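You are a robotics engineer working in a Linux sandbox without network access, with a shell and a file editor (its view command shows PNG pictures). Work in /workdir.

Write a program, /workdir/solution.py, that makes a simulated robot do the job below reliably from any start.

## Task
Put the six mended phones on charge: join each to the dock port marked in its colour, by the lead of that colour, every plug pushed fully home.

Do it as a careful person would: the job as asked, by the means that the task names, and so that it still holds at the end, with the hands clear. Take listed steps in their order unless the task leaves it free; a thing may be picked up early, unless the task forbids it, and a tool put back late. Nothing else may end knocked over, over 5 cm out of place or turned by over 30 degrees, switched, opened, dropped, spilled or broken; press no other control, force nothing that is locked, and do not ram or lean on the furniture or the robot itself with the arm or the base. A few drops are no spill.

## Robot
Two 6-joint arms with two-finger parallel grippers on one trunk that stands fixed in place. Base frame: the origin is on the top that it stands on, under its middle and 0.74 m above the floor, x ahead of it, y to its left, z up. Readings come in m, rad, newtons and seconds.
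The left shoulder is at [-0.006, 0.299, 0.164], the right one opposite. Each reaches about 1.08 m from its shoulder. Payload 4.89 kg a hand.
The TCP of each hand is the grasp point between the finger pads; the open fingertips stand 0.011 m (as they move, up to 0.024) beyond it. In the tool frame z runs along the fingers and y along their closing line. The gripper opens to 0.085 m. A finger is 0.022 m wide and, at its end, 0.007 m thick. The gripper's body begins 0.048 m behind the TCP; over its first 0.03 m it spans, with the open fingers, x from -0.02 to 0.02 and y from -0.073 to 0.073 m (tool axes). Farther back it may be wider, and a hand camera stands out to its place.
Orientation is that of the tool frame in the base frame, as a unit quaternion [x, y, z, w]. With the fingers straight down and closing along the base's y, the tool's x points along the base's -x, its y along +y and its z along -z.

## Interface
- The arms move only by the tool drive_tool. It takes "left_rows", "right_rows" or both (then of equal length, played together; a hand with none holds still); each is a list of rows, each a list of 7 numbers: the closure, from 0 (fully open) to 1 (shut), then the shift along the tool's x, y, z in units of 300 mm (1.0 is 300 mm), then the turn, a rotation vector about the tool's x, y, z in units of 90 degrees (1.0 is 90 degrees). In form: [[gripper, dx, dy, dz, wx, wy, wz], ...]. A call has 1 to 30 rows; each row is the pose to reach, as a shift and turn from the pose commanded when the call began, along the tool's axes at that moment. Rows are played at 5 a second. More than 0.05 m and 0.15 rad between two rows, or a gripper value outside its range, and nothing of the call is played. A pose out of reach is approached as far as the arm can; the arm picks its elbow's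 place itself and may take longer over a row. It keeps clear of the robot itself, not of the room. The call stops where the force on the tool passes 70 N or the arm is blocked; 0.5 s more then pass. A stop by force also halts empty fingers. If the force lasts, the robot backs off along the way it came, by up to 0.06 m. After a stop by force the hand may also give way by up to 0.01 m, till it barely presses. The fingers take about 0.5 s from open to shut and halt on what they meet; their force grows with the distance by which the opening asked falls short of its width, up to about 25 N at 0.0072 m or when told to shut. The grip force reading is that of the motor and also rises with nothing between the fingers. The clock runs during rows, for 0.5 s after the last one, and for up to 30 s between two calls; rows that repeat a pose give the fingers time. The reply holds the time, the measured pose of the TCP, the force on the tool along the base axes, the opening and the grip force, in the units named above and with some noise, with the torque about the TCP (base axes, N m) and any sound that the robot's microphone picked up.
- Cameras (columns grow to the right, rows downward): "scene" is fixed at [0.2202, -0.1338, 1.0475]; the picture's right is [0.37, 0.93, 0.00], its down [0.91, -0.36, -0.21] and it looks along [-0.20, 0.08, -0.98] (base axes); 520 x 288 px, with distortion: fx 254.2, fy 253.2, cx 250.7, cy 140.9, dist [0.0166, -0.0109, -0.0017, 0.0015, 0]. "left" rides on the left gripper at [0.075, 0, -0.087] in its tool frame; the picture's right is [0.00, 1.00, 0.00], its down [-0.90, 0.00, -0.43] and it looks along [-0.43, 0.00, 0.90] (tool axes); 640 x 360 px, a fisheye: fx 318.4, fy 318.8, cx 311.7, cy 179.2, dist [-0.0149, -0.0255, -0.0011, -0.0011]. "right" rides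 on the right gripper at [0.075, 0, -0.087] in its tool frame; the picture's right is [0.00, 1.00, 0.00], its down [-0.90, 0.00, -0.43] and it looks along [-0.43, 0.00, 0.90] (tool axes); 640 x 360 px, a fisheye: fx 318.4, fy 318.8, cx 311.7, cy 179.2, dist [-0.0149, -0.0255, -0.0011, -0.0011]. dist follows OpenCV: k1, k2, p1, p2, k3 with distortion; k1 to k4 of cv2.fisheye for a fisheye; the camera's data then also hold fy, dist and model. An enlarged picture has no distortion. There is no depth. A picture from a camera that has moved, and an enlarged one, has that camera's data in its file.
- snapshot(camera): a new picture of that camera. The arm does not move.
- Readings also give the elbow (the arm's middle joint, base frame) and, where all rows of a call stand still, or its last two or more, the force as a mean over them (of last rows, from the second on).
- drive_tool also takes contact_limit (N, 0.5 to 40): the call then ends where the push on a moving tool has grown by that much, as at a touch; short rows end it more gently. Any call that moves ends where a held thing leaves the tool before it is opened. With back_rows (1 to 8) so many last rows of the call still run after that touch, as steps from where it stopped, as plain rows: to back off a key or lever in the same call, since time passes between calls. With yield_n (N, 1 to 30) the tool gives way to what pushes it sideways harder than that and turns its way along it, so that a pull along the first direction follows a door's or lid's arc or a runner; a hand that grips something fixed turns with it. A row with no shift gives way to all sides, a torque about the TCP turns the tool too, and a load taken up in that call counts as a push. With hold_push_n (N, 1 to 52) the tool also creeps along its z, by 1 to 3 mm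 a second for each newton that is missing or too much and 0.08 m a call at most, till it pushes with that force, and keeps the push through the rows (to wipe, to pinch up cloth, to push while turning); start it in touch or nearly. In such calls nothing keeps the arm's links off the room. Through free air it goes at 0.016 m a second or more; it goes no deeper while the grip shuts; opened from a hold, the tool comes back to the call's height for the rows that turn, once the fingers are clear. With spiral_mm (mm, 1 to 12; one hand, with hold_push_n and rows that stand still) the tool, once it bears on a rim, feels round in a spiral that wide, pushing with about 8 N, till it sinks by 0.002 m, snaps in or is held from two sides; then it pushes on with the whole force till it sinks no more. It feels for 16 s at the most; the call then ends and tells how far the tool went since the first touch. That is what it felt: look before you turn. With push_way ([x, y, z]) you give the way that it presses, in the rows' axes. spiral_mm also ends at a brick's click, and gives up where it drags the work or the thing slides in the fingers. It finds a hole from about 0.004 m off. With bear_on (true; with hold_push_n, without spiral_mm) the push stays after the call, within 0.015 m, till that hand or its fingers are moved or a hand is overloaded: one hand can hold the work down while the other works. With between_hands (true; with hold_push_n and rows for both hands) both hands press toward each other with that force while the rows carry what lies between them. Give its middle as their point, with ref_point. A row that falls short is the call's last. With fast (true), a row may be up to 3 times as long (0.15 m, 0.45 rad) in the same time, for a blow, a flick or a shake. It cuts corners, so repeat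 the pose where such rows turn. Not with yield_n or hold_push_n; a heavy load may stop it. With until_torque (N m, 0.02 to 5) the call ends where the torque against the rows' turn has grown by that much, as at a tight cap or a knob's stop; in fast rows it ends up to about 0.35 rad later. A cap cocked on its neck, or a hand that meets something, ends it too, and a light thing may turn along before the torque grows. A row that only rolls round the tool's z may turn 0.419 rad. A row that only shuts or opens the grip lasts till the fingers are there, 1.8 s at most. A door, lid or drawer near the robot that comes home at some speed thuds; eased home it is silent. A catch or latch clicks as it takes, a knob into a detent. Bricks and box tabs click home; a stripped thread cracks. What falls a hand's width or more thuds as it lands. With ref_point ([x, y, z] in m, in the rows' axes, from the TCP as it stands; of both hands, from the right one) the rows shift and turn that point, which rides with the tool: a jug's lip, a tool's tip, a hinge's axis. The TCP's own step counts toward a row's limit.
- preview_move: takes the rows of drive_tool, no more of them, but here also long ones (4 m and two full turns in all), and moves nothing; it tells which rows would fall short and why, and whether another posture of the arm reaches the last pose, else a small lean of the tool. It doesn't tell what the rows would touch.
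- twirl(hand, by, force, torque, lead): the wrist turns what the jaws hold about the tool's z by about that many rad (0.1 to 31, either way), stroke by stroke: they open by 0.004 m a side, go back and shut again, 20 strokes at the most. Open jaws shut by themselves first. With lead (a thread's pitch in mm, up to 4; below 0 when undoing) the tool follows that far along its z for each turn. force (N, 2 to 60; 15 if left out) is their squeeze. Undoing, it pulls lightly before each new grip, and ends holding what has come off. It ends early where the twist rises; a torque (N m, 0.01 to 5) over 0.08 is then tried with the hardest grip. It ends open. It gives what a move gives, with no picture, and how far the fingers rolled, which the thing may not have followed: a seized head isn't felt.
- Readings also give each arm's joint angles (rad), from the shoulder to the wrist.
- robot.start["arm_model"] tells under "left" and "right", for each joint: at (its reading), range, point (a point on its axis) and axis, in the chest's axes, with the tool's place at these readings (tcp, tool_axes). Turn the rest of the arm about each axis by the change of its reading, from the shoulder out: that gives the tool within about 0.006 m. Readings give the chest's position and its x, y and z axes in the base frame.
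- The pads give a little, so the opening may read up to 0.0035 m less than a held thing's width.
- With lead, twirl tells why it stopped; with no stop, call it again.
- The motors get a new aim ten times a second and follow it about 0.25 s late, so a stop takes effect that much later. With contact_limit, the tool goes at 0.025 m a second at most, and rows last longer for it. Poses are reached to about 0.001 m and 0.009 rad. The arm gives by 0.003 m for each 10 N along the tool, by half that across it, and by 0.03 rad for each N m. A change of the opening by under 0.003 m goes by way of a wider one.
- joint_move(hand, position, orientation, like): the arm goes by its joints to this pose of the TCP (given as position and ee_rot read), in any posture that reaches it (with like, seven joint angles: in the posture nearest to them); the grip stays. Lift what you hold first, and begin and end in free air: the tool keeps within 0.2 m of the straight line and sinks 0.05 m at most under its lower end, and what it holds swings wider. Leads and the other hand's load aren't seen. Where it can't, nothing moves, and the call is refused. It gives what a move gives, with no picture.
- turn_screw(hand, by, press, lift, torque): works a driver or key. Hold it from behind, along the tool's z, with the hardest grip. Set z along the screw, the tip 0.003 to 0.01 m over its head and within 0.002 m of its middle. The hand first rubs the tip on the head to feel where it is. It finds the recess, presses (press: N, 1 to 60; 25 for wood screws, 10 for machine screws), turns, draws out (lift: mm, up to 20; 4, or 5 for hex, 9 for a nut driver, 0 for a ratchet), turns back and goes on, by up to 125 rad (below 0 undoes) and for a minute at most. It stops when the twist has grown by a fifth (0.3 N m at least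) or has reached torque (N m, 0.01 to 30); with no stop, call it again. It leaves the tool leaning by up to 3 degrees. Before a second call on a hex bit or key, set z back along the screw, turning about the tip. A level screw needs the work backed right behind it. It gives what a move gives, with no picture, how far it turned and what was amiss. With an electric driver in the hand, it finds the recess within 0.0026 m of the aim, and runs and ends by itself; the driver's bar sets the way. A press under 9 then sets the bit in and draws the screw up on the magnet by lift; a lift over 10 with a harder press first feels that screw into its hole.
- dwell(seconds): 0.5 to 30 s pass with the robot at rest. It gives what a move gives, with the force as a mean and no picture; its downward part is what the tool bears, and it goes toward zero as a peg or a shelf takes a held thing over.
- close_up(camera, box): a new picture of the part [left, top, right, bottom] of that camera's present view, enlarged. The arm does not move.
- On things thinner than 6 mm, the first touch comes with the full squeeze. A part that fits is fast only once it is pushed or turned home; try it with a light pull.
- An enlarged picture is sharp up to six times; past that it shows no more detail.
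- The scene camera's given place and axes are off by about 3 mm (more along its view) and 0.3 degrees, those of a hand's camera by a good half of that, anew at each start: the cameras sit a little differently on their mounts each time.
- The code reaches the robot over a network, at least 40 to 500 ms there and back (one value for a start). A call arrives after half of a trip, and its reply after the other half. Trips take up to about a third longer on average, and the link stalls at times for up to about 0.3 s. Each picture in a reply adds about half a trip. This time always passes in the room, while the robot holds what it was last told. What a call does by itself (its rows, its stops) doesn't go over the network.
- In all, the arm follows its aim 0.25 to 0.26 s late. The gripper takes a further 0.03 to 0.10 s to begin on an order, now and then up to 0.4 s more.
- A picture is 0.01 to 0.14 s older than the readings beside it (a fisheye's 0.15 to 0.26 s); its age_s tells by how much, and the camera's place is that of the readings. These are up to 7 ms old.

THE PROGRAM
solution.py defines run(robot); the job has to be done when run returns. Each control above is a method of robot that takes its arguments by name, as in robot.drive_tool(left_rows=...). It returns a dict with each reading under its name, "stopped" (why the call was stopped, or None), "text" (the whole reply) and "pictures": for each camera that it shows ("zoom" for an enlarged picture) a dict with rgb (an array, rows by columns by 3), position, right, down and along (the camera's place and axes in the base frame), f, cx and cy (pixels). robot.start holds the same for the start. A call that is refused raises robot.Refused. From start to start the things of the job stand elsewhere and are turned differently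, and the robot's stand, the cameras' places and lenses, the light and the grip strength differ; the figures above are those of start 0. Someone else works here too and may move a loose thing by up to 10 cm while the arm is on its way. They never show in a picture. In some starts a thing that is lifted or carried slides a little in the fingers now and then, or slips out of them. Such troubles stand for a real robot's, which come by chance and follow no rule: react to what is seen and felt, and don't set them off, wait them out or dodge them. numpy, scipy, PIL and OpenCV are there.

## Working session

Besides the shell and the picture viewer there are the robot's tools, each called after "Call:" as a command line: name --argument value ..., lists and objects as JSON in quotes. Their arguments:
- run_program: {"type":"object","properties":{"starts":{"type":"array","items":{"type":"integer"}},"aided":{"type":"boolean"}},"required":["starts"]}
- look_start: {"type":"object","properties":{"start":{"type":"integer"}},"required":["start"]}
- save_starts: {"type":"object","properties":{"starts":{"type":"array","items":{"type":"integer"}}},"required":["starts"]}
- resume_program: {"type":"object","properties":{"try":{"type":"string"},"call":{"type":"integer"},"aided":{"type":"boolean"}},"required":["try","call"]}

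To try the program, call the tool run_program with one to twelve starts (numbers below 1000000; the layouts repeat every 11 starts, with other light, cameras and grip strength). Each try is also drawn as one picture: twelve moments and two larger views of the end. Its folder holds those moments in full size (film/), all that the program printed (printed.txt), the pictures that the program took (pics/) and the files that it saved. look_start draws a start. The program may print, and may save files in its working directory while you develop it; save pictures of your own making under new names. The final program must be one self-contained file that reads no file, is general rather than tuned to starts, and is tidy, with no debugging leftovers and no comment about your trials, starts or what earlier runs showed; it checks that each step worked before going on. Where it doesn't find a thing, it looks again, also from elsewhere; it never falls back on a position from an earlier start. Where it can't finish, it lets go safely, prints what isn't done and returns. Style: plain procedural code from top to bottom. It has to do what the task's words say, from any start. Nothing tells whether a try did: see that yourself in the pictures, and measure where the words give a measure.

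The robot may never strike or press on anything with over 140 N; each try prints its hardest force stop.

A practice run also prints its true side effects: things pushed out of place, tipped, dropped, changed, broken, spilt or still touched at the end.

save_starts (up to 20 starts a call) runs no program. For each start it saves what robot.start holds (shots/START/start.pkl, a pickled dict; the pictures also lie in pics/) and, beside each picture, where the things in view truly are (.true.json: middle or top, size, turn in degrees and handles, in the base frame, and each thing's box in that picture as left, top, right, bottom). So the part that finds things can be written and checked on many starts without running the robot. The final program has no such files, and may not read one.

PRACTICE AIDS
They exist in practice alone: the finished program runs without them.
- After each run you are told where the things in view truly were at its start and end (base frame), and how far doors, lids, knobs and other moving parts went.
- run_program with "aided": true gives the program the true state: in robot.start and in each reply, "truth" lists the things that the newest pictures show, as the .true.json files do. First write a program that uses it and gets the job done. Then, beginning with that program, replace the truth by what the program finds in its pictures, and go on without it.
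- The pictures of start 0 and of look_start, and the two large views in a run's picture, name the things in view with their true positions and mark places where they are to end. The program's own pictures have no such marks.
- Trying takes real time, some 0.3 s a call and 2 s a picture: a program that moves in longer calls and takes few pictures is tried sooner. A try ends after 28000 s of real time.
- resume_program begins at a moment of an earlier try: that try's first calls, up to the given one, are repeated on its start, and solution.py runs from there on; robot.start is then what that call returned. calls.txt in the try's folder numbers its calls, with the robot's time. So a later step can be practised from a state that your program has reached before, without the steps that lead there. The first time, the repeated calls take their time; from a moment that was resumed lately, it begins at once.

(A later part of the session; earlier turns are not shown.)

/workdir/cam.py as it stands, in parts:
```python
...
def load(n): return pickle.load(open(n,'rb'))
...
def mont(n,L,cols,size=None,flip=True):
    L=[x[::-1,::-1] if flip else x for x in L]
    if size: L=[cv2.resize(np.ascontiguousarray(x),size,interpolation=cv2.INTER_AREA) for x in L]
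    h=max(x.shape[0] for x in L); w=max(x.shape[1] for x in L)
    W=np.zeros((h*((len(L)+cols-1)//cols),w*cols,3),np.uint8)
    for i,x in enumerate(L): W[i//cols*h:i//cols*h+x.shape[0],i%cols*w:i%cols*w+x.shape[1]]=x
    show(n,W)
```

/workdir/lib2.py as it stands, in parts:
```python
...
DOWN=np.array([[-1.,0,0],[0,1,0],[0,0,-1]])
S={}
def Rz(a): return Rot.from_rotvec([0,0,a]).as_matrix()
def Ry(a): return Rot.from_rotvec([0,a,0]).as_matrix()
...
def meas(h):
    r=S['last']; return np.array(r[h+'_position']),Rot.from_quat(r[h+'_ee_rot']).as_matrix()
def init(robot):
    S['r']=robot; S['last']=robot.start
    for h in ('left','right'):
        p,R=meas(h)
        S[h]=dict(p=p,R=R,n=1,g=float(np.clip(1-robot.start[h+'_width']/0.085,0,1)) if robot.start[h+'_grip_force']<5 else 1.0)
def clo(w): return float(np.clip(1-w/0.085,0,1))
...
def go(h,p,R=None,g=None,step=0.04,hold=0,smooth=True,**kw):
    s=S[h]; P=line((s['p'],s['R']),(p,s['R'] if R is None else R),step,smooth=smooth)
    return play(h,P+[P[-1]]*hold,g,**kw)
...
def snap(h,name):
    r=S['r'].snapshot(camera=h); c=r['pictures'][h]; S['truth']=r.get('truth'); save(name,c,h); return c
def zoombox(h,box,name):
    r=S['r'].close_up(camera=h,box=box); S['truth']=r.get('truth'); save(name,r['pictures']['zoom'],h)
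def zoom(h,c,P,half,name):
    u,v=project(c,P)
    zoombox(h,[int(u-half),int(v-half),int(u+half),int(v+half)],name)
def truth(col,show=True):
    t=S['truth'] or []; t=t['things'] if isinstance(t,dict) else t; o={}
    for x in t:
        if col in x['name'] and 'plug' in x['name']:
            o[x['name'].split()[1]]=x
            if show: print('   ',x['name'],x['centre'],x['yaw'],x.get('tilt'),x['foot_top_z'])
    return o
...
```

```bash
cd /workdir; cat lib2.py > solution.py; cat >> solution.py <<'E'
def run(robot):
    init(robot)
    h='left'
    S[h]['R']=DOWN
    Y,Z=-0.1585,0.0506
    go(h,[0.192,Y,Z])
    zoombox(h,[252,190,372,310],'z1'); truth('blue')
    for x in (0.196,0.198,0.200,0.202,0.204,0.206,0.208,0.210):
        r=go(h,[x,Y,Z],hold=2); print(r['text'][-300:])
    zoombox(h,[252,190,372,310],'z2'); truth('blue')
    go(h,S[h]['p'],g=clo(0.028),hold=3)
    zoombox(h,[252,190,372,310],'z3'); truth('blue')
    go(h,[0.2,Y,0.1])
    c=snap(h,'a1'); truth('blue')
    zoom(h,c,[0.215,Y,0.03],45,'z4')
E
```

```text
(no output)
```

Call:
resume_program --try "008_start0" --call 21 --aided true

```text
start 0: the program ran to its end; ended at 46 s after 16 calls; force stops 0; side effects: none; picture: runs/011_start0/film.png
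truly, at the start (base frame, m): red charging lead middle [0.084, 0.049, 0.002]; red small plug middle [0.171, 0.055, 0.004], turned -101.0 degrees; red large plug middle [0.162, 0.01, 0.005], turned -101.0 degrees; yellow charging lead middle [0.062, 0.281, 0.002]; yellow small plug middle [0.15, 0.274, 0.004], turned -109.0 degrees; yellow large plug middle [0.134, 0.231, 0.005], turned -109.0 degrees; green charging lead middle [0.1, -0.173, 0.002]; green small plug middle [0.166, -0.121, 0.004], turned -61.0 degrees; green large plug middle [0.189, -0.161, 0.005], turned -61.0 degrees; blue charging lead middle [0.067, 0.172, 0.002]; blue small plug middle [0.154, 0.18, 0.004], turned -99.0 degrees; blue large plug middle [0.146, 0.135, 0.005], turned -99.0 degrees; white charging lead middle [0.029, -0.268, 0.002]; white small plug middle [0.095, -0.211, 0.004], turned -65.0 degrees; white large plug middle [0.115, -0.253, 0.005], turned -65.0 degrees; purple charging lead middle [0.057, -0.07, 0.002]
truly, at the end (base frame, m): red charging lead middle [0.084, 0.049, 0.002]; red small plug middle [0.171, 0.055, 0.004], turned -101.0 degrees; red large plug middle [0.162, 0.01, 0.005], turned -101.0 degrees; yellow charging lead middle [0.062, 0.281, 0.002]; yellow large plug middle [0.134, 0.231, 0.005], turned -109.0 degrees; green charging lead middle [0.1, -0.173, 0.002]; green small plug middle [0.166, -0.121, 0.004], turned -61.0 degrees; green large plug middle [0.189, -0.161, 0.005], turned -61.0 degrees; blue charging lead middle [0.109, -0.129, 0.011]; blue small plug middle [0.167, -0.055, 0.004], turned -65.0 degrees; blue large plug middle [0.208, -0.16, 0.03], turned -90.0 degrees; white charging lead middle [0.029, -0.268, 0.002]; white small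 plug middle [0.095, -0.211, 0.004], turned -65.0 degrees; white large plug middle [0.115, -0.253, 0.005], turned -65.0 degrees; purple charging lead middle [0.057, -0.07, 0.002]; purple small plug middle [0.137, -0.034, 0.004], turned -81.0 degrees
]]
go left [ 0.204  -0.1585  0.0506] err [-4.4 -0.8  0.5] [-0.3  0.5 -0.5] F [-7.5, -4.3, 0.7] M [-0.12, 0.11, -0.11] w 0.0162 25.2  t 38.7 real 1.7 []
0.0851
right_grip_force: 0.0
right_joint angles: [-2.33, -0.492, 0.0, 2.061, 1.573, 1.571, -0.431]
right_elbow: [0.2043, -0.2781, 0.5383]
left joints allow a turn about the tool's z of: [4.014, -1.92]
chest position: [0.0, -0.0, 0.1642]
chest axes: [[1.0, 0.0, 0.0], [0.0, 1.0, 0.0], [0.0, 0.0, 1.0]]
go left [ 0.206  -0.1585  0.0506] err [-5.4 -1.   0.2] [-0.3  0.5 -0.3] F [-10.7, -2.2, 3.8] M [-0.08, 0.12, -0.01] w 0.0162 25.0  t 39.8 real 1.8 []
0.0851
right_grip_force: 0.0
right_joint angles: [-2.33, -0.492, 0.0, 2.061, 1.573, 1.571, -0.431]
right_elbow: [0.2043, -0.2781, 0.5383]
left joints allow a turn about the tool's z of: [4.014, -1.92]
chest position: [0.0, -0.0, 0.1642]
chest axes: [[1.0, 0.0, 0.0], [0.0, 1.0, 0.0], [0.0, 0.0, 1.0]]
go left [ 0.208  -0.1585  0.0506] err [-4.1 -1.   0.2] [-0.2  0.5 -0.3] F [-9.1, -0.4, 4.0] M [-0.05, 0.11, -0.02] w 0.0162 24.6  t 41.0 real 1.8 ['heard: snap']
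_grip_force: 0.0
right_joint angles: [-2.33, -0.492, 0.0, 2.061, 1.573, 1.571, -0.431]
right_elbow: [0.2043, -0.2781, 0.5383]
left joints allow a turn about the tool's z of: [4.014, -1.92]
chest position: [0.0, -0.0, 0.1642]
chest axes: [[1.0, 0.0, 0.0], [0.0, 1.0, 0.0], [0.0, 0.0, 1.0]]
heard: snap
go left [ 0.21   -0.1585  0.0506] err [-4.8 -0.9  0.2] [-0.2  0.6 -0.3] F [-10.8, -1.4, 1.0] M [-0.04, 0.12, -0.03] w 0.0162 24.5  t 42.2 real 1.7 []
0.0851
right_grip_force: 0.0
right_joint angles: [-2.33, -0.492, 0.0, 2.061, 1.573, 1.571, -0.431]
right_elbow: [0.2043, -0.2781, 0.5383]
left joints allow a turn about the tool's z of: [4.014, -1.92]
chest position: [0.0, -0.0, 0.1642]
chest axes: [[1.0, 0.0, 0.0], [0.0, 1.0, 0.0], [0.0, 0.0, 1.0]]
    blue small plug [0.167, -0.055, 0.004] -65.0 87 [0.0, 0.008]
    blue large plug [0.208, -0.16, 0.03] -90.0 89 [0.025, 0.035]
go left [ 0.21   -0.1585  0.0506] err [-4.9 -0.9  0.2] [-0.2  0.5 -0.3] F [0.3, 0.1, 0.3] M [0.01, -0.01, -0.02] w 0.0279 0.1  t 44.3 real 1.9 []
    blue small plug [0.167, -0.055, 0.004] -65.0 87 [0.0, 0.008]
    blue large plug [0.208, -0.16, 0.03] -90.0 89 [0.025, 0.035]
go left [ 0.2    -0.1585  0.1   ] err [-1.5 -2.8  0.9] [ 0.1 -0.2 -0.2] F [-0.1, -0.2, -0.3] M [-0.02, 0.0, 0.0] w 0.0279 0.0  t 45.3 real 0.9 []
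    blue small plug [0.167, -0.055, 0.004] -65.0 87 [0.0, 0.008]
    blue large plug [0.208, -0.16, 0.03] -90.0 89 [0.025, 0.035]
```

```bash
cd /workdir; grep -E '^go|blue' runs/011_start0/printed.txt | cut -c1-220; python -c "
from cam import *
L=[load('runs/011_start0/%s.pkl'%n)['rgb'] for n in ('z1','z2','z3','z4')]
mont('a',L,2,(640,640))
"
```

```text
go left [ 0.192  -0.1585  0.0506] err [ 0.8 -0.1 -0.2] [0.  0.  0.1] F [0.5, 0.0, -0.4] M [0.04, 0.0, 0.01] w 0.0162 24.4  t 32.7 real 1.8 []
    blue small plug [0.166, -0.056, 0.004] -66.0 89 [0.0, 0.008]
    blue large plug [0.196, -0.159, 0.03] -90.0 89 [0.025, 0.035]
go left [ 0.196  -0.1585  0.0506] err [-0.6  0.  -0.4] [ 0.   0.  -0.1] F [0.2, 0.0, 0.3] M [0.0, -0.01, -0.02] w 0.0162 25.2  t 34.0 real 1.8 []
go left [ 0.198  -0.1585  0.0506] err [-1.2 -0.9 -0.1] [ 0.  0. -0.] F [-1.4, -0.8, 1.1] M [0.0, -0.02, -0.03] w 0.0162 24.7  t 35.2 real 1.6 []
go left [ 0.2    -0.1585  0.0506] err [-2.5 -0.1  0.3] [-0.1  0.2 -0.1] F [-3.8, -2.7, 0.2] M [-0.09, 0.03, -0.04] w 0.0162 24.4  t 36.3 real 1.4 []
go left [ 0.202  -0.1585  0.0506] err [-3.4 -0.2  0.5] [-0.3  0.5 -0.5] F [-7.4, -5.0, 0.8] M [-0.13, 0.18, -0.13] w 0.0162 24.5  t 37.5 real 2.3 []
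go left [ 0.204  -0.1585  0.0506] err [-4.4 -0.8  0.5] [-0.3  0.5 -0.5] F [-7.5, -4.3, 0.7] M [-0.12, 0.11, -0.11] w 0.0162 25.2  t 38.7 real 1.7 []
go left [ 0.206  -0.1585  0.0506] err [-5.4 -1.   0.2] [-0.3  0.5 -0.3] F [-10.7, -2.2, 3.8] M [-0.08, 0.12, -0.01] w 0.0162 25.0  t 39.8 real 1.8 []
go left [ 0.208  -0.1585  0.0506] err [-4.1 -1.   0.2] [-0.2  0.5 -0.3] F [-9.1, -0.4, 4.0] M [-0.05, 0.11, -0.02] w 0.0162 24.6  t 41.0 real 1.8 ['heard: snap']
go left [ 0.21   -0.1585  0.0506] err [-4.8 -0.9  0.2] [-0.2  0.6 -0.3] F [-10.8, -1.4, 1.0] M [-0.04, 0.12, -0.03] w 0.0162 24.5  t 42.2 real 1.7 []
    blue small plug [0.167, -0.055, 0.004] -65.0 87 [0.0, 0.008]
    blue large plug [0.208, -0.16, 0.03] -90.0 89 [0.025, 0.035]
go left [ 0.21   -0.1585  0.0506] err [-4.9 -0.9  0.2] [-0.2  0.5 -0.3] F [0.3, 0.1, 0.3] M [0.01, -0.01, -0.02] w 0.0279 0.1  t 44.3 real 1.9 []
    blue small plug [0.167, -0.055, 0.004] -65.0 87 [0.0, 0.008]
    blue large plug [0.208, -0.16, 0.03] -90.0 89 [0.025, 0.035]
go left [ 0.2    -0.1585  0.1   ] err [-1.5 -2.8  0.9] [ 0.1 -0.2 -0.2] F [-0.1, -0.2, -0.3] M [-0.02, 0.0, 0.0] w 0.0279 0.0  t 45.3 real 0.9 []
    blue small plug [0.167, -0.055, 0.004] -65.0 87 [0.0, 0.008]
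    blue large plug [0.208, -0.16, 0.03] -90.0 89 [0.025, 0.035]
```

View /workdir/v/a.png

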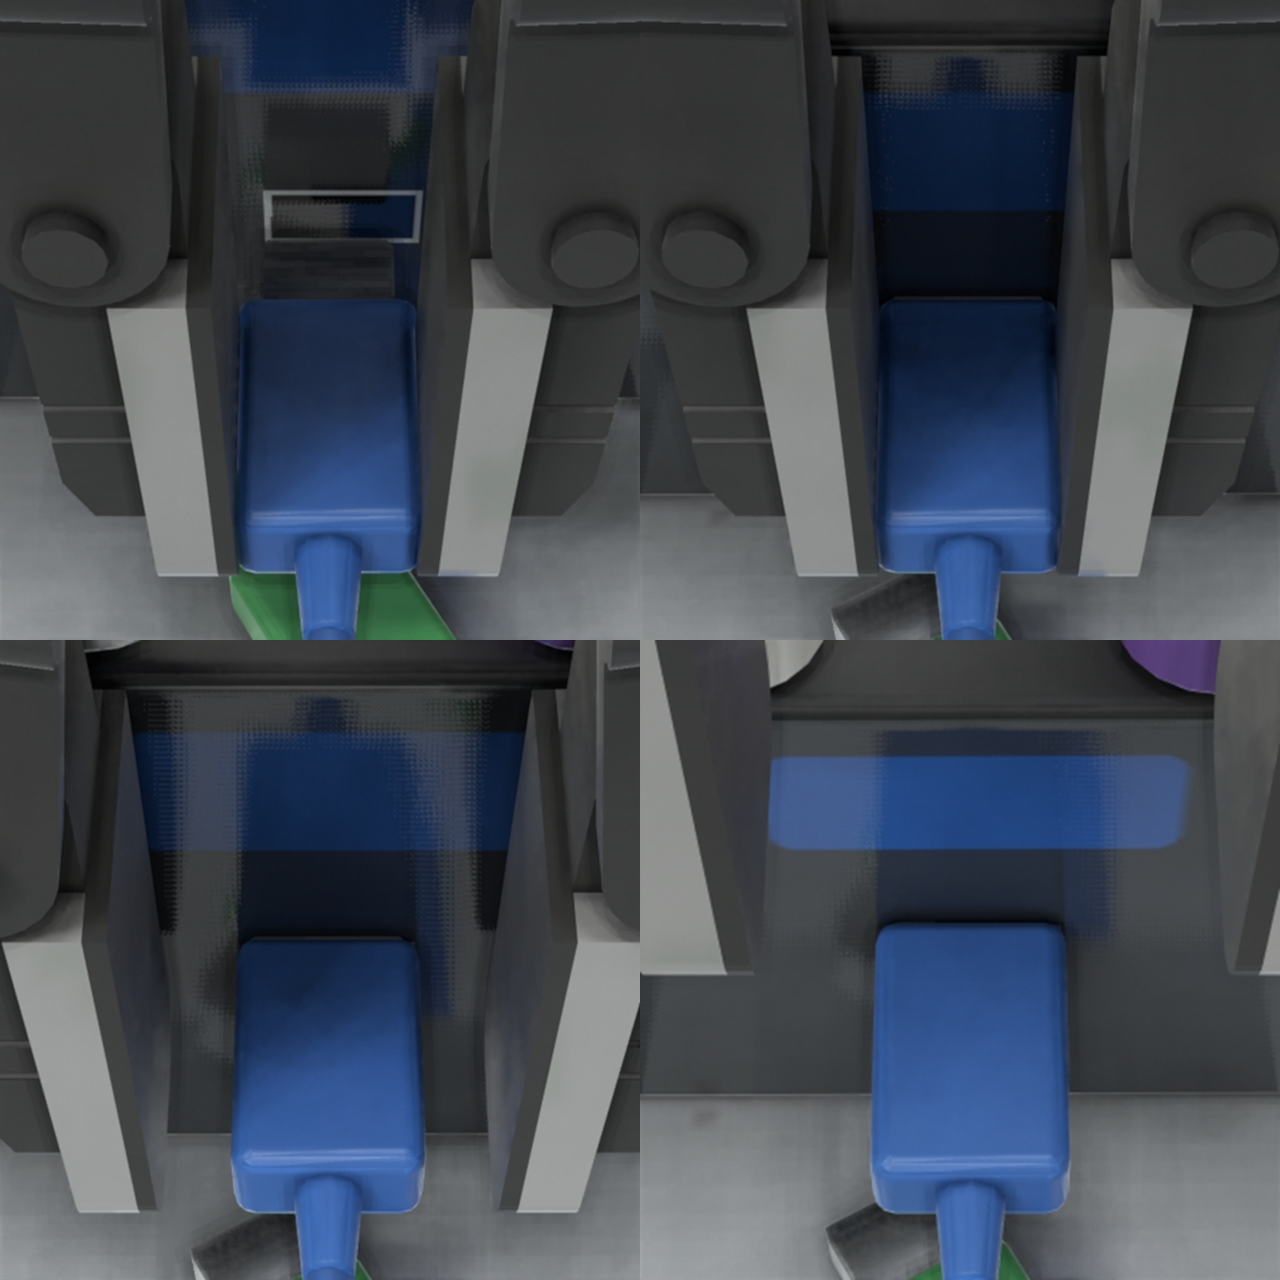

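```bash
cd /workdir; cat lib2.py > solution.py; cat >> solution.py <<'E'
def run(robot):
    init(robot)
    h='left'
    S[h]['R']=DOWN
    Y,Z=-0.1595+0.0025,0.0506+0.0025
    go(h,[0.192,Y,Z])
    r=go(h,[0.212,Y,Z],contact_limit=6); print(r['stopped'])
    t0=time.time()
    r=robot.drive_tool(left_rows=[[1,0,0,0,0,0,0]]*3,hold_push_n=18,spiral_mm=5,push_way=[-1,0,0]); print(r['text'],time.time()-t0); print({k:v for k,v in r.items() if k not in('text','pictures')})
    S['last']=r; S[h]['p'],_=meas(h)
    zoombox(h,[252,190,372,310],'z1'); truth('blue')
    go(h,S[h]['p'],hold=2)
    p=S[h]['p'].copy()
    for d in (0.002,0.004,0.006,0.008,0.010,0.012,0.014,0.02):
        go(h,p-[d,0,0],hold=2)
    zoombox(h,[252,190,372,310],'z2'); truth('blue')
    Y,Z=-0.1595,0.0506
    go(h,[0.192,Y,Z])
    r=go(h,[0.215,Y,Z],contact_limit=20); print(r['text'])
    zoombox(h,[252,190,372,310],'z3'); truth('blue')
    go(h,S[h]['p'],hold=2)
    go(h,S[h]['p'],g=clo(0.028),hold=3)
    go(h,S[h]['p']+[0,0,0.03])
    go(h,[0.17,-0.06,0.1],DOWN)
    snap(h,'a1'); truth('blue')
E
```

```text
(no output)
```

Call:
resume_program --try "008_start0" --call 21 --aided true

```text
start 0: the program ran to its end; ended at 60 s after 22 calls; force stops 0; side effects: none; picture: runs/012_start0/film.png
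truly, at the start (base frame, m): red charging lead middle [0.084, 0.049, 0.002]; red small plug middle [0.171, 0.055, 0.004], turned -101.0 degrees; red large plug middle [0.162, 0.01, 0.005], turned -101.0 degrees; yellow charging lead middle [0.062, 0.281, 0.002]; yellow small plug middle [0.15, 0.274, 0.004], turned -109.0 degrees; yellow large plug middle [0.134, 0.231, 0.005], turned -109.0 degrees; green charging lead middle [0.1, -0.173, 0.002]; green small plug middle [0.166, -0.121, 0.004], turned -61.0 degrees; green large plug middle [0.189, -0.161, 0.005], turned -61.0 degrees; blue charging lead middle [0.067, 0.172, 0.002]; blue small plug middle [0.154, 0.18, 0.004], turned -99.0 degrees; blue large plug middle [0.146, 0.135, 0.005], turned -99.0 degrees; white charging lead middle [0.029, -0.268, 0.002]; white small plug middle [0.095, -0.211, 0.004], turned -65.0 degrees; white large plug middle [0.115, -0.253, 0.005], turned -65.0 degrees; purple charging lead middle [0.057, -0.07, 0.002]
truly, at the end (base frame, m): red charging lead middle [0.084, 0.049, 0.002]; red small plug middle [0.171, 0.055, 0.004], turned -101.0 degrees; red large plug middle [0.162, 0.01, 0.005], turned -101.0 degrees; yellow charging lead middle [0.062, 0.281, 0.002]; yellow small plug middle [0.15, 0.274, 0.004], turned -109.0 degrees; yellow large plug middle [0.134, 0.231, 0.005], turned -109.0 degrees; green charging lead middle [0.1, -0.173, 0.002]; green small plug middle [0.166, -0.121, 0.004], turned -61.0 degrees; green large plug middle [0.189, -0.161, 0.005], turned -61.0 degrees; blue charging lead middle [0.109, -0.129, 0.011]; blue small plug middle [0.167, -0.055, 0.004], turned -65.0 degrees; blue large plug middle [0.207, -0.16, 0.031], turned -90.0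 degrees; white charging lead middle [0.029, -0.268, 0.002]; white small plug middle [0.095, -0.211, 0.004], turned -65.0 degrees; white large plug middle [0.115, -0.253, 0.005], turned -65.0 degrees; purple charging lead middle [0.057, -0.07, 0.002]
. ] F [-0.4, -0.4, 0.3] M [0.0, 0.02, -0.01] w 0.0162 24.9  t 50.0 real 2.0 []
go left [ 0.1849 -0.1595  0.0524] err [-0.6 -0.6  0.1] [-0.3  0.7 -0. ] F [-0.5, 0.3, 0.2] M [0.01, -0.02, 0.0] w 0.0162 25.0  t 51.2 real 2.2 []
    blue small plug [0.166, -0.055, 0.004] -65.0 88 [0.0, 0.008]
    blue large plug [0.187, -0.16, 0.032] -90.0 85 [0.025, 0.038]
go left [ 0.192  -0.1595  0.0506] err [-0.1  0.  -0.1] [-0.2  0.8 -0. ] F [0.5, -0.5, 0.0] M [0.0, 0.03, 0.01] w 0.0162 24.5  t 52.0 real 1.3 []
go left [ 0.215  -0.1595  0.0506] err [-10.1  -0.5   1. ] [-0.1  0.5  0.1] F [-1.7, 0.7, -0.2] M [0.03, -0.29, 0.07] w 0.0162 24.6 stopped in row 1 (left hand): the force on the tool changed  t 53.6 real 4.0 ['heard: snap']
t: 53.6
left_position: [0.2049, -0.16, 0.0516]
left_ee_rot: [-0.001, 1.0, -0.006, -0.018]
left_force: [-1.7, 0.7, -0.2]
left_moment: [0.03, -0.29, 0.07]
left_width: 0.0162
left_grip_force: 24.6
left_joint angles: [1.084, 0.445, 0.0, 1.831, 2.269, 1.532, 1.086]
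left_elbow: [0.139, 0.2546, 0.5485]
right_position: [-0.0434, -0.7241, 0.2971]
right_ee_rot: [0.813, 0.582, -0.001, 0.0]
right_force: [0.1, -0.3, 0.1]
right_moment: [-0.01, 0.02, 0.01]
right_width: 0.0851
right_grip_force: 0.0
right_joint angles: [-2.33, -0.492, 0.0, 2.061, 1.573, 1.571, -0.431]
right_elbow: [0.2043, -0.2781, 0.5383]
left joints allow a turn about the tool's z of: [4.014, -1.92]
chest position: [0.0, -0.0, 0.1642]
chest axes: [[1.0, 0.0, 0.0], [0.0, 1.0, 0.0], [0.0, 0.0, 1.0]]
heard: snap
stopped in row 1 (left hand): the force on the tool changed by as much as was asked; the commanded pose now lies on the row's line, as far along as the tool got
    blue small plug [0.167, -0.055, 0.004] -65.0 87 [0.0, 0.008]
    blue large plug [0.207, -0.16, 0.031] -90.0 88 [0.025, 0.036]
go left [ 0.2049 -0.1595  0.0506] err [-0.  -0.5  0.9] [-0.1  0.5  0.1] F [-5.2, 1.5, 2.1] M [0.09, -0.28, 0.08] w 0.0162 24.5  t 54.9 real 2.0 []
go left [ 0.2049 -0.1595  0.0506] err [-0.  -0.5  0.9] [-0.1  0.5  0.1] F [0.2, -0.8, -0.7] M [0.03, -0.01, -0.02] w 0.0279 0.0  t 56.9 real 1.8 []
go left [ 0.2049 -0.1595  0.0807] err [-0.2 -0.3 -0.2] [-0.2  0.3  0.1] F [0.9, 0.3, -0.3] M [0.0, 0.0, 0.01] w 0.0279 0.1  t 57.9 real 0.8 []
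go left [ 0.17 -0.06  0.1 ] err [-1.2  0.9  1.4] [-0.3  0.5  0.1] F [0.3, -0.7, -0.4] M [-0.02, 0.01, -0.02] w 0.0279 0.1  t 59.5 real 2.0 []
    blue small plug [0.167, -0.055, 0.004] -65.0 87 [0.0, 0.008]
    blue large plug [0.207, -0.16, 0.031] -90.0 88 [0.025, 0.036]
```

```bash
cd /workdir; grep -vE '^(right_|chest|left_joint|left_elbow|left joints)' runs/012_start0/printed.txt | cut -c1-600
```

```text
go left [ 0.192  -0.157   0.0531] err [ 0.5  0.3 -0.8] [0.  0.  0.1] F [0.5, 0.0, -0.4] M [0.03, 0.0, 0.01] w 0.0162 24.4  t 32.7 real 1.5 []
go left [ 0.212  -0.157   0.0531] err [-15.8   0.6   0.1] [ 0.   0.  -0.1] F [-1.1, 0.2, -0.6] M [0.03, 0.0, -0.02] w 0.0162 24.9 stopped in row 1 (left hand): the force on the tool changed  t 33.9 real 2.3 []
stopped in row 1 (left hand): the force on the tool changed by as much as was asked; the commanded pose now lies on the row's line, as far along as the tool got
t: 40.5
left_position: [0.2049, -0.1595, 0.0524]
left_ee_rot: [-0.001, 1.0, -0.007, -0.019]
left_force: [-0.9, -0.5, -0.3]
left_mean force: [-7.8, 0.04, 0.23]
left_moment: [0.0, -0.02, -0.03]
left_width: 0.0162
left_grip_force: 24.8
the left tool went since the first touch: [0.0085, -0.0031, -0.0009]
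heard: snap
stopped in row 3 (left hand): it sank and bears again, or is held from two sides; the commanded pose is now the measured one 12.010875225067139
{'stopped': 'stopped in row 3 (left hand): it sank and bears again, or is held from two sides; the commanded pose is now the measured one', 't': 40.5, 'left_position': [0.2049, -0.1595, 0.0524], 'left_ee_rot': [-0.001, 1.0, -0.007, -0.019], 'left_force': [-0.9, -0.5, -0.3], 'left_mean force': [-7.8, 0.04, 0.23], 'left_moment': [0.0, -0.02, -0.03], 'left_width': 0.0162, 'left_grip_force': 24.8, 'left_joint angles': [1.082, 0.443, 0.0, 1.831, 2.269, 1.531, 1.084], 'left_elbow': [0.1381, 0.2544, 0.5468], 'right_position': [-0.0434, -0.7241, 0.297], 'right_ee_rot': [0.813, 0.582, -0.001, 0.0], 'ri
    blue small plug [0.166, -0.055, 0.004] -65.0 87 [0.0, 0.008]
    blue large plug [0.207, -0.16, 0.031] -90.0 85 [0.025, 0.038]
go left [ 0.2049 -0.1595  0.0524] err [0. 0. 0.] [-0.8  2.2 -0.1] F [-0.3, -0.2, -0.8] M [0.01, -0.06, 0.01] w 0.0162 24.7  t 41.8 real 1.3 []
go left [ 0.2029 -0.1595  0.0524] err [ 1.9  0.1 -0.1] [-0.8  1.2 -0. ] F [5.1, -2.4, -1.5] M [-0.03, -0.06, -0.04] w 0.0162 24.4  t 43.0 real 1.4 []
go left [ 0.2009 -0.1595  0.0524] err [2.9 0.  0. ] [-0.6  1.1 -0. ] F [8.4, -2.4, -3.2] M [-0.02, -0.18, -0.02] w 0.0162 24.5  t 44.2 real 1.5 []
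go left [ 0.1989 -0.1595  0.0524] err [-0.8  0.1  0. ] [-0.5  1.5 -0. ] F [0.1, -0.2, 0.9] M [-0.01, 0.0, 0.0] w 0.0162 24.6  t 45.3 real 2.1 ['heard: pop']
go left [ 0.1969 -0.1595  0.0524] err [-1.2  0.   0. ] [-0.4  1.2 -0. ] F [1.2, 0.4, 0.9] M [0.0, -0.01, -0.04] w 0.0162 24.7  t 46.5 real 1.6 []
go left [ 0.1949 -0.1595  0.0524] err [ 0.5 -1.   0.1] [-0.4  1.  -0. ] F [-0.2, -0.3, 0.0] M [0.01, 0.01, 0.03] w 0.0162 24.1  t 47.7 real 2.1 []
go left [ 0.1929 -0.1595  0.0524] err [-0.2 -0.5  0.4] [-0.3  0.9 -0. ] F [-0.4, 0.3, 0.1] M [0.02, -0.02, -0.01] w 0.0162 25.0  t 48.8 real 2.2 []
go left [ 0.1909 -0.1595  0.0524] err [ 0.3 -0.4  0.3] [-0.3  0.8 -0. ] F [-0.4, -0.4, 0.3] M [0.0, 0.02, -0.01] w 0.0162 24.9  t 50.0 real 2.0 []
go left [ 0.1849 -0.1595  0.0524] err [-0.6 -0.6  0.1] [-0.3  0.7 -0. ] F [-0.5, 0.3, 0.2] M [0.01, -0.02, 0.0] w 0.0162 25.0  t 51.2 real 2.2 []
    blue small plug [0.166, -0.055, 0.004] -65.0 88 [0.0, 0.008]
    blue large plug [0.187, -0.16, 0.032] -90.0 85 [0.025, 0.038]
go left [ 0.192  -0.1595  0.0506] err [-0.1  0.  -0.1] [-0.2  0.8 -0. ] F [0.5, -0.5, 0.0] M [0.0, 0.03, 0.01] w 0.0162 24.5  t 52.0 real 1.3 []
go left [ 0.215  -0.1595  0.0506] err [-10.1  -0.5   1. ] [-0.1  0.5  0.1] F [-1.7, 0.7, -0.2] M [0.03, -0.29, 0.07] w 0.0162 24.6 stopped in row 1 (left hand): the force on the tool changed  t 53.6 real 4.0 ['heard: snap']
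t: 53.6
left_position: [0.2049, -0.16, 0.0516]
left_ee_rot: [-0.001, 1.0, -0.006, -0.018]
left_force: [-1.7, 0.7, -0.2]
left_moment: [0.03, -0.29, 0.07]
left_width: 0.0162
left_grip_force: 24.6
heard: snap
stopped in row 1 (left hand): the force on the tool changed by as much as was asked; the commanded pose now lies on the row's line, as far along as the tool got
    blue small plug [0.167, -0.055, 0.004] -65.0 87 [0.0, 0.008]
    blue large plug [0.207, -0.16, 0.031] -90.0 88 [0.025, 0.036]
go left [ 0.2049 -0.1595  0.0506] err [-0.  -0.5  0.9] [-0.1  0.5  0.1] F [-5.2, 1.5, 2.1] M [0.09, -0.28, 0.08] w 0.0162 24.5  t 54.9 real 2.0 []
go left [ 0.2049 -0.1595  0.0506] err [-0.  -0.5  0.9] [-0.1  0.5  0.1] F [0.2, -0.8, -0.7] M [0.03, -0.01, -0.02] w 0.0279 0.0  t 56.9 real 1.8 []
go left [ 0.2049 -0.1595  0.0807] err [-0.2 -0.3 -0.2] [-0.2  0.3  0.1] F [0.9, 0.3, -0.3] M [0.0, 0.0, 0.01] w 0.0279 0.1  t 57.9 real 0.8 []
go left [ 0.17 -0.06  0.1 ] err [-1.2  0.9  1.4] [-0.3  0.5  0.1] F [0.3, -0.7, -0.4] M [-0.02, 0.01, -0.02] w 0.0279 0.1  t 59.5 real 2.0 []
    blue small plug [0.167, -0.055, 0.004] -65.0 87 [0.0, 0.008]
    blue large plug [0.207, -0.16, 0.031] -90.0 88 [0.025, 0.036]
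```

```bash
cd /workdir; tail -4 runs/012_start0/calls.txt; cat lib2.py > solution.py; cat >> solution.py <<'E'
def run(robot):
    init(robot)
    h='left'
    S[h]['R']=DOWN
    go(h,[0.2,-0.03,0.13],DOWN)
    c=snap(h,'a0'); zoom(h,c,[0.22,-0.03,0.07],43,'p0')
    go(h,[0.18,-0.03,0.13],Ry(np.radians(-20))@DOWN)
    c=snap(h,'a1'); zoom(h,c,[0.22,-0.03,0.07],43,'p1')
    a=np.radians(25); f=np.array([np.cos(a),np.sin(a),0]); R=Rz(a)@DOWN
    c=np.array([0.167,-0.055,0])-0.003*f
    go(h,c+[0,0,0.06],R,g=clo(0.024))
    zoombox(h,[252,160,372,280],'g0'); truth('blue')
    go(h,c+[0,0,0.0253],R)
    go(h,c+[0,0,0.0253],R,g=1,hold=2)
    zoombox(h,[252,190,372,310],'g1'); truth('blue')
    go(h,c+[0,0,0.09],R)
    go(h,[0.175,-0.03,0.092],DOWN)
    zoombox(h,[252,190,372,310],'z0'); truth('blue')
    go(h,[0.19,-0.03,0.092],DOWN)
    zoombox(h,[252,190,372,310],'z1'); truth('blue')
E
```

```text
40 56.9 s drive_tool
41 57.9 s drive_tool
42 59.5 s drive_tool
43 59.6 s snapshot
```

Call:
resume_program --try "012_start0" --call 43 --aided true

```text
start 0: the program ran to its end; ended at 71 s after 16 calls; force stops 0; side effects: cd blue lead small is still touched; picture: runs/013_start0/film.png
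truly, at the start (base frame, m): red charging lead middle [0.084, 0.049, 0.002]; red small plug middle [0.171, 0.055, 0.004], turned -101.0 degrees; red large plug middle [0.162, 0.01, 0.005], turned -101.0 degrees; yellow charging lead middle [0.062, 0.281, 0.002]; yellow small plug middle [0.15, 0.274, 0.004], turned -109.0 degrees; yellow large plug middle [0.134, 0.231, 0.005], turned -109.0 degrees; green charging lead middle [0.1, -0.173, 0.002]; green small plug middle [0.166, -0.121, 0.004], turned -61.0 degrees; green large plug middle [0.189, -0.161, 0.005], turned -61.0 degrees; blue charging lead middle [0.067, 0.172, 0.002]; blue small plug middle [0.154, 0.18, 0.004], turned -99.0 degrees; blue large plug middle [0.146, 0.135, 0.005], turned -99.0 degrees; white charging lead middle [0.029, -0.268, 0.002]; white small plug middle [0.095, -0.211, 0.004], turned -65.0 degrees; white large plug middle [0.115, -0.253, 0.005], turned -65.0 degrees; purple charging lead middle [0.057, -0.07, 0.002]
truly, at the end (base frame, m): red charging lead middle [0.084, 0.049, 0.002]; red small plug middle [0.171, 0.055, 0.004], turned -101.0 degrees; red large plug middle [0.162, 0.01, 0.005], turned -101.0 degrees; yellow charging lead middle [0.062, 0.281, 0.002]; yellow small plug middle [0.15, 0.274, 0.004], turned -109.0 degrees; yellow large plug middle [0.134, 0.231, 0.005], turned -109.0 degrees; green charging lead middle [0.1, -0.173, 0.002]; green small plug middle [0.166, -0.121, 0.004], turned -61.0 degrees; green large plug middle [0.189, -0.161, 0.005], turned -61.0 degrees; blue charging lead middle [0.124, -0.095, 0.042]; blue small plug middle [0.195, -0.031, 0.069], turned -90.0 degrees; blue large plug middle [0.207, -0.16, 0.031], turned -90.0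 degrees; white charging lead middle [0.029, -0.268, 0.002]; white small plug middle [0.095, -0.211, 0.004], turned -65.0 degrees; white large plug middle [0.115, -0.253, 0.005], turned -65.0 degrees; purple charging lead middle [0.057, -0.071, 0.002]
go left [ 0.2  -0.03  0.13] err [-0.6  2.6 -0.1] [-0.5  0.5  0.1] F [0.1, -0.2, 0.4] M [0.0, 0.01, -0.01] w 0.028 0.1  t 60.6 real 0.9 []
go left [ 0.18 -0.03  0.13] err [ 1.8 -0.4 -1.4] [-0.1  0.5  0.1] F [-0.1, -0.4, 0.7] M [-0.02, -0.02, 0.0] w 0.028 0.1  t 62.4 real 1.5 []
go left [ 0.1643 -0.0563  0.06  ] err [ 1.1 -1.6 -1.3] [0.2 0.2 0.1] F [0.3, 0.1, 0.1] M [-0.01, -0.02, 0.0] w 0.0241 0.1  t 64.5 real 1.8 []
    blue small plug [0.167, -0.055, 0.004] -65.0 87 [0.0, 0.008]
    blue large plug [0.207, -0.16, 0.031] -90.0 88 [0.025, 0.036]
go left [ 0.1643 -0.0563  0.0253] err [ 1.  -1.7  2.9] [-0.3 -0.1  0.1] F [3.1, 0.0, 14.7] M [-0.25, -0.03, 0.07] w 0.0249 1.6  t 65.6 real 1.4 []
go left [ 0.1643 -0.0563  0.0253] err [ 2.1 -3.2  3.6] [-0.6 -0.4  0.2] F [5.0, -3.4, 13.9] M [-0.16, -0.12, 0.09] w 0.0117 24.8  t 67.0 real 2.5 []
    blue small plug [0.17, -0.058, 0.007] -65.0 74 [-0.002, 0.015]
    blue large plug [0.207, -0.16, 0.031] -90.0 88 [0.025, 0.036]
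go left [ 0.1643 -0.0563  0.09  ] err [ 0.7 -0.5 -1.5] [ 0.1  0.  -0. ] F [0.7, -0.2, -0.5] M [-0.01, -0.02, -0.01] w 0.0117 24.5  t 68.2 real 3.0 []
go left [ 0.175 -0.03   0.092] err [ 0.6 -0.4 -0.8] [0.1 0.  0.1] F [-0.4, -1.0, -0.2] M [-0.01, -0.01, -0.03] w 0.0117 25.1  t 70.0 real 4.0 []
    blue small plug [0.18, -0.031, 0.069] -90.0 74 [0.061, 0.077]
    blue large plug [0.207, -0.16, 0.031] -90.0 88 [0.025, 0.036]
go left [ 0.19  -0.03   0.092] err [ 0.9 -1.2 -1. ] [ 0.1  0.1 -0.3] F [0.3, 0.2, -1.4] M [0.02, -0.01, 0.02] w 0.0117 25.3  t 71.1 real 1.9 []
    blue small plug [0.195, -0.031, 0.069] -90.0 74 [0.06, 0.077]
    blue large plug [0.207, -0.16, 0.031] -90.0 88 [0.025, 0.036]
```

```bash
cd /workdir; cat runs/013_start0/printed.txt | cut -c1-250; python -c "
from cam import *
L=[load('runs/013_start0/%s.pkl'%n)['rgb'] for n in ('p0','p1','g0','g1','z0','z1')]
mont('a',L,3,(640,640))
"
```

```text
go left [ 0.2  -0.03  0.13] err [-0.6  2.6 -0.1] [-0.5  0.5  0.1] F [0.1, -0.2, 0.4] M [0.0, 0.01, -0.01] w 0.028 0.1  t 60.6 real 0.9 []
go left [ 0.18 -0.03  0.13] err [ 1.8 -0.4 -1.4] [-0.1  0.5  0.1] F [-0.1, -0.4, 0.7] M [-0.02, -0.02, 0.0] w 0.028 0.1  t 62.4 real 1.5 []
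go left [ 0.1643 -0.0563  0.06  ] err [ 1.1 -1.6 -1.3] [0.2 0.2 0.1] F [0.3, 0.1, 0.1] M [-0.01, -0.02, 0.0] w 0.0241 0.1  t 64.5 real 1.8 []
    blue small plug [0.167, -0.055, 0.004] -65.0 87 [0.0, 0.008]
    blue large plug [0.207, -0.16, 0.031] -90.0 88 [0.025, 0.036]
go left [ 0.1643 -0.0563  0.0253] err [ 1.  -1.7  2.9] [-0.3 -0.1  0.1] F [3.1, 0.0, 14.7] M [-0.25, -0.03, 0.07] w 0.0249 1.6  t 65.6 real 1.4 []
go left [ 0.1643 -0.0563  0.0253] err [ 2.1 -3.2  3.6] [-0.6 -0.4  0.2] F [5.0, -3.4, 13.9] M [-0.16, -0.12, 0.09] w 0.0117 24.8  t 67.0 real 2.5 []
    blue small plug [0.17, -0.058, 0.007] -65.0 74 [-0.002, 0.015]
    blue large plug [0.207, -0.16, 0.031] -90.0 88 [0.025, 0.036]
go left [ 0.1643 -0.0563  0.09  ] err [ 0.7 -0.5 -1.5] [ 0.1  0.  -0. ] F [0.7, -0.2, -0.5] M [-0.01, -0.02, -0.01] w 0.0117 24.5  t 68.2 real 3.0 []
go left [ 0.175 -0.03   0.092] err [ 0.6 -0.4 -0.8] [0.1 0.  0.1] F [-0.4, -1.0, -0.2] M [-0.01, -0.01, -0.03] w 0.0117 25.1  t 70.0 real 4.0 []
    blue small plug [0.18, -0.031, 0.069] -90.0 74 [0.061, 0.077]
    blue large plug [0.207, -0.16, 0.031] -90.0 88 [0.025, 0.036]
go left [ 0.19  -0.03   0.092] err [ 0.9 -1.2 -1. ] [ 0.1  0.1 -0.3] F [0.3, 0.2, -1.4] M [0.02, -0.01, 0.02] w 0.0117 25.3  t 71.1 real 1.9 []
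    blue small plug [0.195, -0.031, 0.069] -90.0 74 [0.06, 0.077]
    blue large plug [0.207, -0.16, 0.031] -90.0 88 [0.025, 0.036]
```

View /workdir/v/a.png

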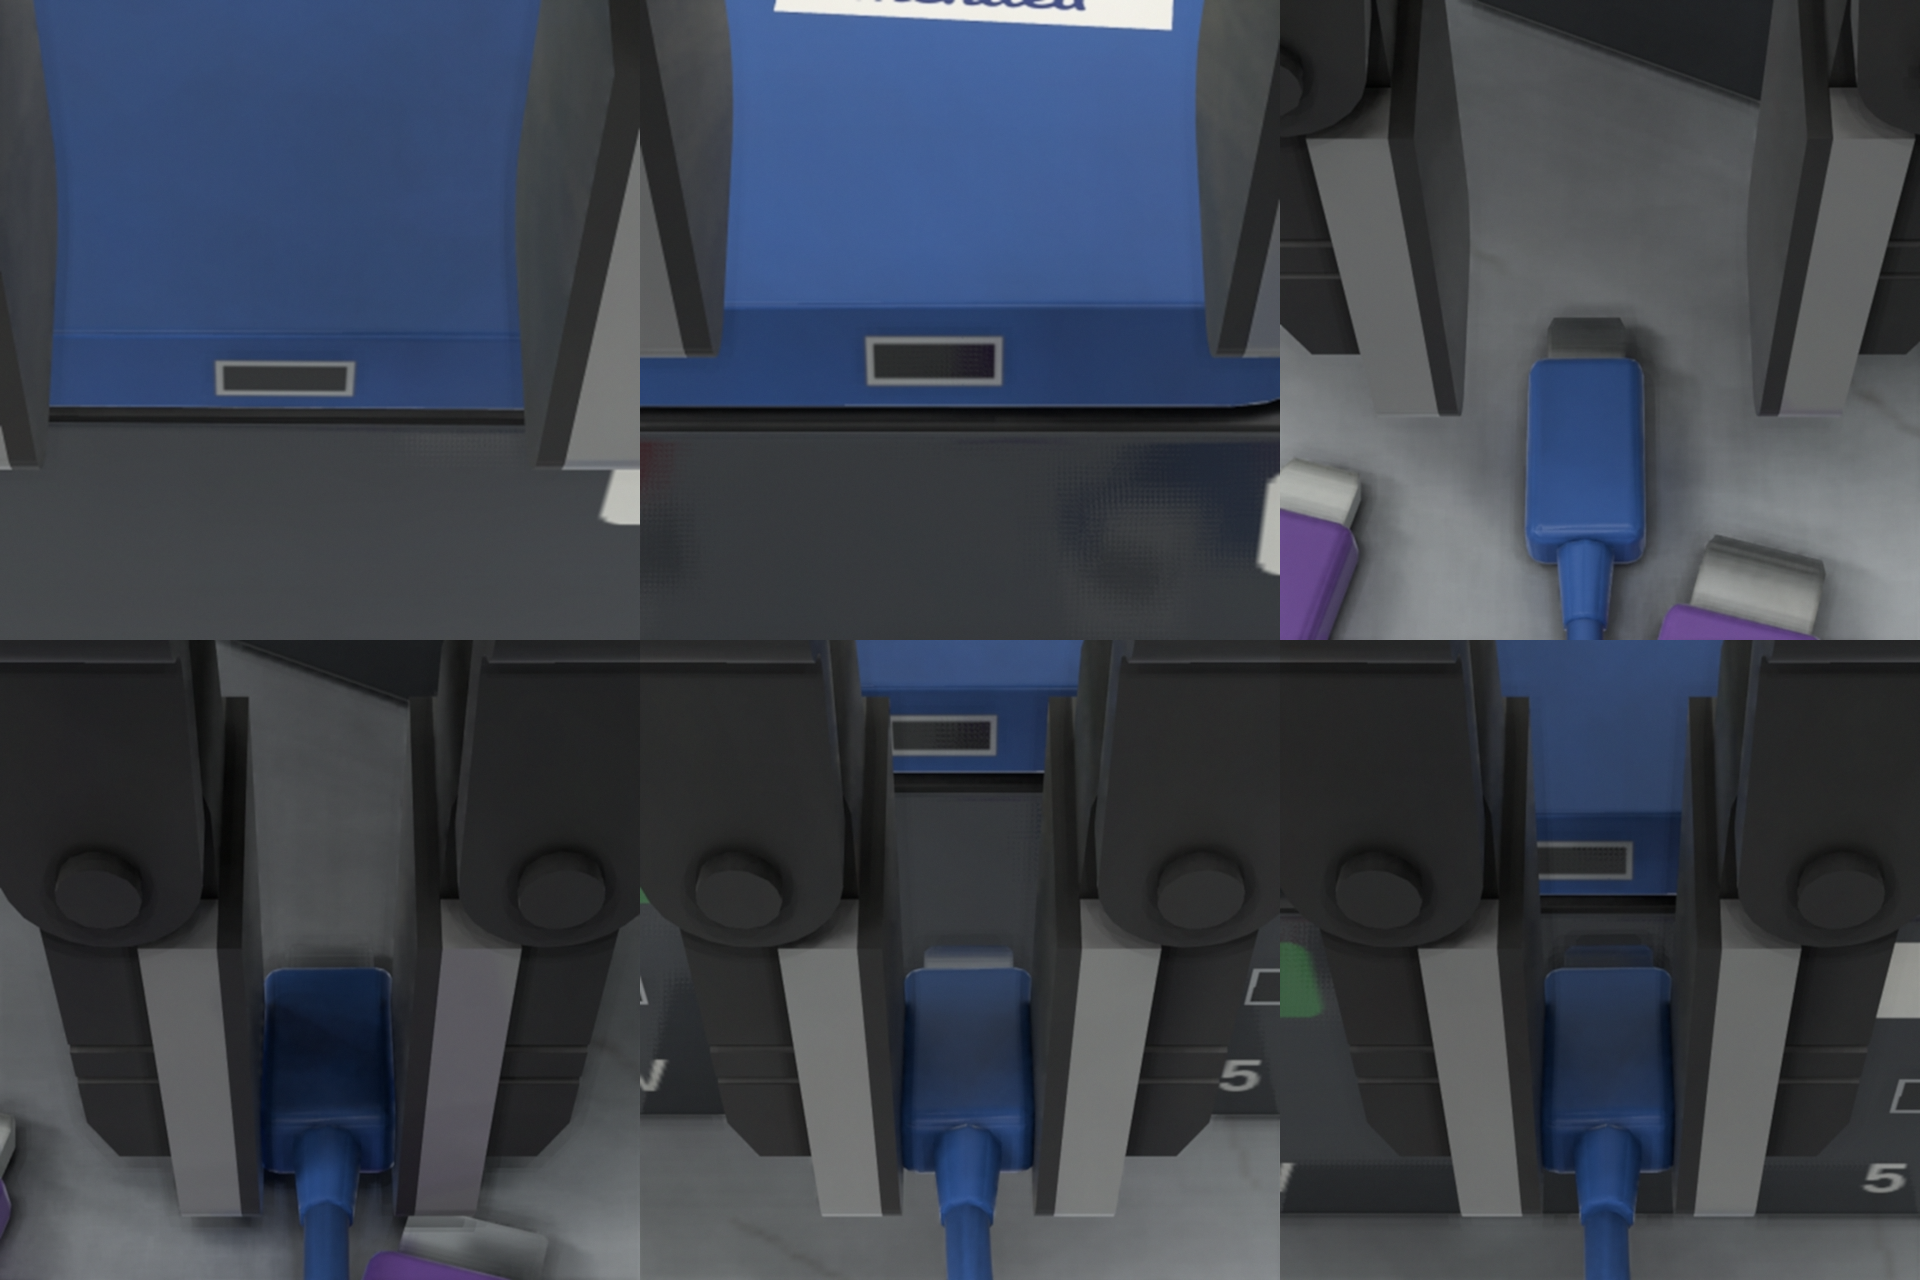

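```bash
cd /workdir; ls runs/013_start0/pics; cat runs/013_start0/pics/*zoom*.json | head -c 900; echo; python - <<'E'
import json,pickle
for s in range(11):
    T={}
    for cam in ('scene','left','right'):
        t=json.load(open(f'shots/{s}/pics/000_{cam}.true.json'))
        t=t['things'] if isinstance(t,dict) else t
        for x in t: T[x['name']]=x
    print(s,' | '.join('%s %.3f %.3f %d'%(n[:3],x['centre'][0],x['centre'][1],x['yaw']+90) for n,x in sorted(T.items(),key=lambda a:-a[1]['centre'][1]) if 'large' in n))
st=pickle.load(open('shots/3/start.pkl','rb')); print(st.keys()); print(st['arm_model']['left']); print(st['text'][:1500])
E
```

```text
054_left.json
054_left.png
056_left.json
056_left.png
057_zoom.json
057_zoom.png
059_left.json
059_left.png
060_zoom.json
060_zoom.png
063_zoom.json
063_zoom.png
066_zoom.json
066_zoom.png
070_zoom.json
070_zoom.png
072_zoom.json
072_zoom.png
{"position": [0.1245, -0.0268, 0.2173], "right": [-0.0039, 1.0, -0.0052], "down": [0.9065, 0.0058, 0.4221], "along": [0.4222, -0.0031, -0.9065], "f": 2288.3, "cx": 362.8, "cy": -5.8, "age_s": 0.222}{"position": [0.0813, -0.0303, 0.1852], "right": [-0.0035, 1.0, -0.0002], "down": [0.7069, 0.0027, 0.7073], "along": [0.7073, 0.0024, -0.7069], "f": 2310.5, "cx": 325.0, "cy": 104.6, "age_s": 0.225}{"position": [0.097, -0.0897, 0.1454], "right": [-0.4231, 0.906, 0.006], "down": [0.8195, 0.3798, 0.4292], "along": [0.3866, 0.1866, -0.9032], "f": 1616.8, "cx": 318.4, "cy": 100.6, "age_s": 0.218}{"position": [0.0978, -0.0903, 0.1156], "right": [-0.4277, 0.9038, -0.0118], "down": [0.8134, 0.3905, 0.4311], "along": [0.3943, 0.1747, -0.9022], "f": 1565.6, "cx": 318.4, "cy": -53.3, "age_s": 0.225}{"position": [0.0998, -0.0306, 0.1779], "right": [-0.0036, 1.0, 0.0027], "down": [0.9028, 0.0021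, 0.4299],
0 yel 0.134 0.231 -19 | blu 0.146 0.135 -9 | red 0.162 0.010 -11 | gre 0.189 -0.161 29 | whi 0.115 -0.253 25
1 yel 0.107 0.237 17 | blu 0.196 0.214 35 | red 0.081 0.012 -28 | gre 0.193 -0.168 -2 | whi 0.092 -0.241 -2
2 yel 0.077 0.222 37 | red 0.099 0.042 -1 | blu 0.171 0.041 -25 | gre 0.177 -0.177 24 | whi 0.090 -0.267 18
3 yel 0.167 0.257 25 | blu 0.161 0.147 21 | red 0.144 0.014 -21 | gre 0.124 -0.182 -4 | whi 0.196 -0.267 16
4 yel 0.193 0.269 24 | blu 0.146 0.163 25 | red 0.183 0.021 -20 | gre 0.126 -0.177 -28 | whi 0.200 -0.303 4
5 yel 0.059 0.221 -25 | blu 0.060 0.101 -18 | red 0.191 0.018 25 | gre 0.067 -0.146 2 | whi 0.113 -0.243 31
6 yel 0.115 0.202 -5 | blu 0.194 0.182 7 | red 0.121 0.021 -19 | gre 0.134 -0.166 -32 | whi 0.148 -0.274 14
7 yel 0.148 0.241 -13 | blu 0.148 0.123 -23 | red 0.192 0.007 8 | gre 0.064 -0.100 6 | whi 0.112 -0.314 -33
8 yel 0.100 0.251 5 | blu 0.108 0.134 -5 | red 0.148 0.015 -13 | gre 0.070 -0.100 -2 | whi 0.171 -0.313 -40
9 yel 0.098 0.211 -2 | blu 0.177 0.157 -19 | red 0.103 0.028 -11 | gre 0.166 -0.191 -6 | whi 0.086 -0.276 -28
10 blu 0.184 0.201 37 | yel 0.049 0.152 -6 | red 0.185 0.038 2 | gre 0.113 -0.187 2 | whi 0.184 -0.287 9
dict_keys(['stopped', 'text', 't', 'left_position', 'left_ee_rot', 'left_force', 'left_moment', 'left_width', 'left_grip_force', 'left_joint angles', 'left_elbow', 'right_position', 'right_ee_rot', 'right_force', 'right_moment', 'right_width', 'right_grip_force', 'right_joint angles', 'right_elbow', 'chest position', 'chest axes', 'pictures', 'arm_model'])
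{'at': [0.49532, -0.1412, 0.0, 1.66278, 1.52175, 1.57062, 0.49567], 'range': [[-2.96706, 2.96706], [-1.65806, 1.95477], [0.0, 0.0], [0.03491, 2.86234], [-1.15192, 4.76475], [-2.96706, 2.96706], [-3.05433, 3.05433]], 'point': [[0.06, 0.42, 0.0], [-0.0056, 0.2986, 0.0], [-0.0056, 0.2986, 0.0], [0.0041, 0.4423, 0.4208], [0.3485, 0.2562, 0.44], [0.2882, 0.1444, 0.44], [0.3762, 0.0969, 0.3401]], 'axis': [[0.0, 0.0, -1.0], [0.4753, 0.8798, 0.0], [0.0, 0.0, 0.0], [0.4753, 0.8798, 0.0], [-0.4753, -0.8798, 0.0], [0.8798, -0.4753, 0.0001], [0.0, 0.0001, 1.0]], 'slides': [False, False, False, False, False, False, False], 'tcp': [0.3762, 0.0968, 0.198], 'tool_axes': [[-1.0, -0.0003, 0.0], [-0.0003, 1.0, -0.0001], [0.0, -0.0001, -1.0]]}
t: 0.0
left_position: [0.376, 0.0972, 0.362]
left_ee_rot: [0.0, 1.0, 0.0, 0.0]
left_force: [-0.3, -0.4, 0.3]
left_moment: [0.0, 0.01, 0.04]
left_width: 0.0853
left_grip_force: 0.1
left_joint angles: [0.496, -0.141, 0.0, 1.663, 1.522, 1.571, 0.496]
left_elbow: [0.0045, 0.4406, 0.5863]
right_position: [0.4092, -0.241, 0.3277]
right_ee_rot: [0.0, 1.0, 0.001, 0.0]
right_force: [0.3, 0.1, 0.6]
right_moment: [0.01, 0.02, 0.01]
right_width: 0.0854
right_grip_force: 0.1
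right_joint angles: [0.124, -0.295, 0.0, 1.869, 1.573, 1.569, 0.124]
right_elbow: [-0.0651, -0.4275, 0.5709]
chest position: [-0.0, 0.0001, 0.164]
chest axes: [[1.0, 0.0004, 0.0], [-0.0004, 1.0, 0.0], [0.0, 0.0, 1.0]]
```

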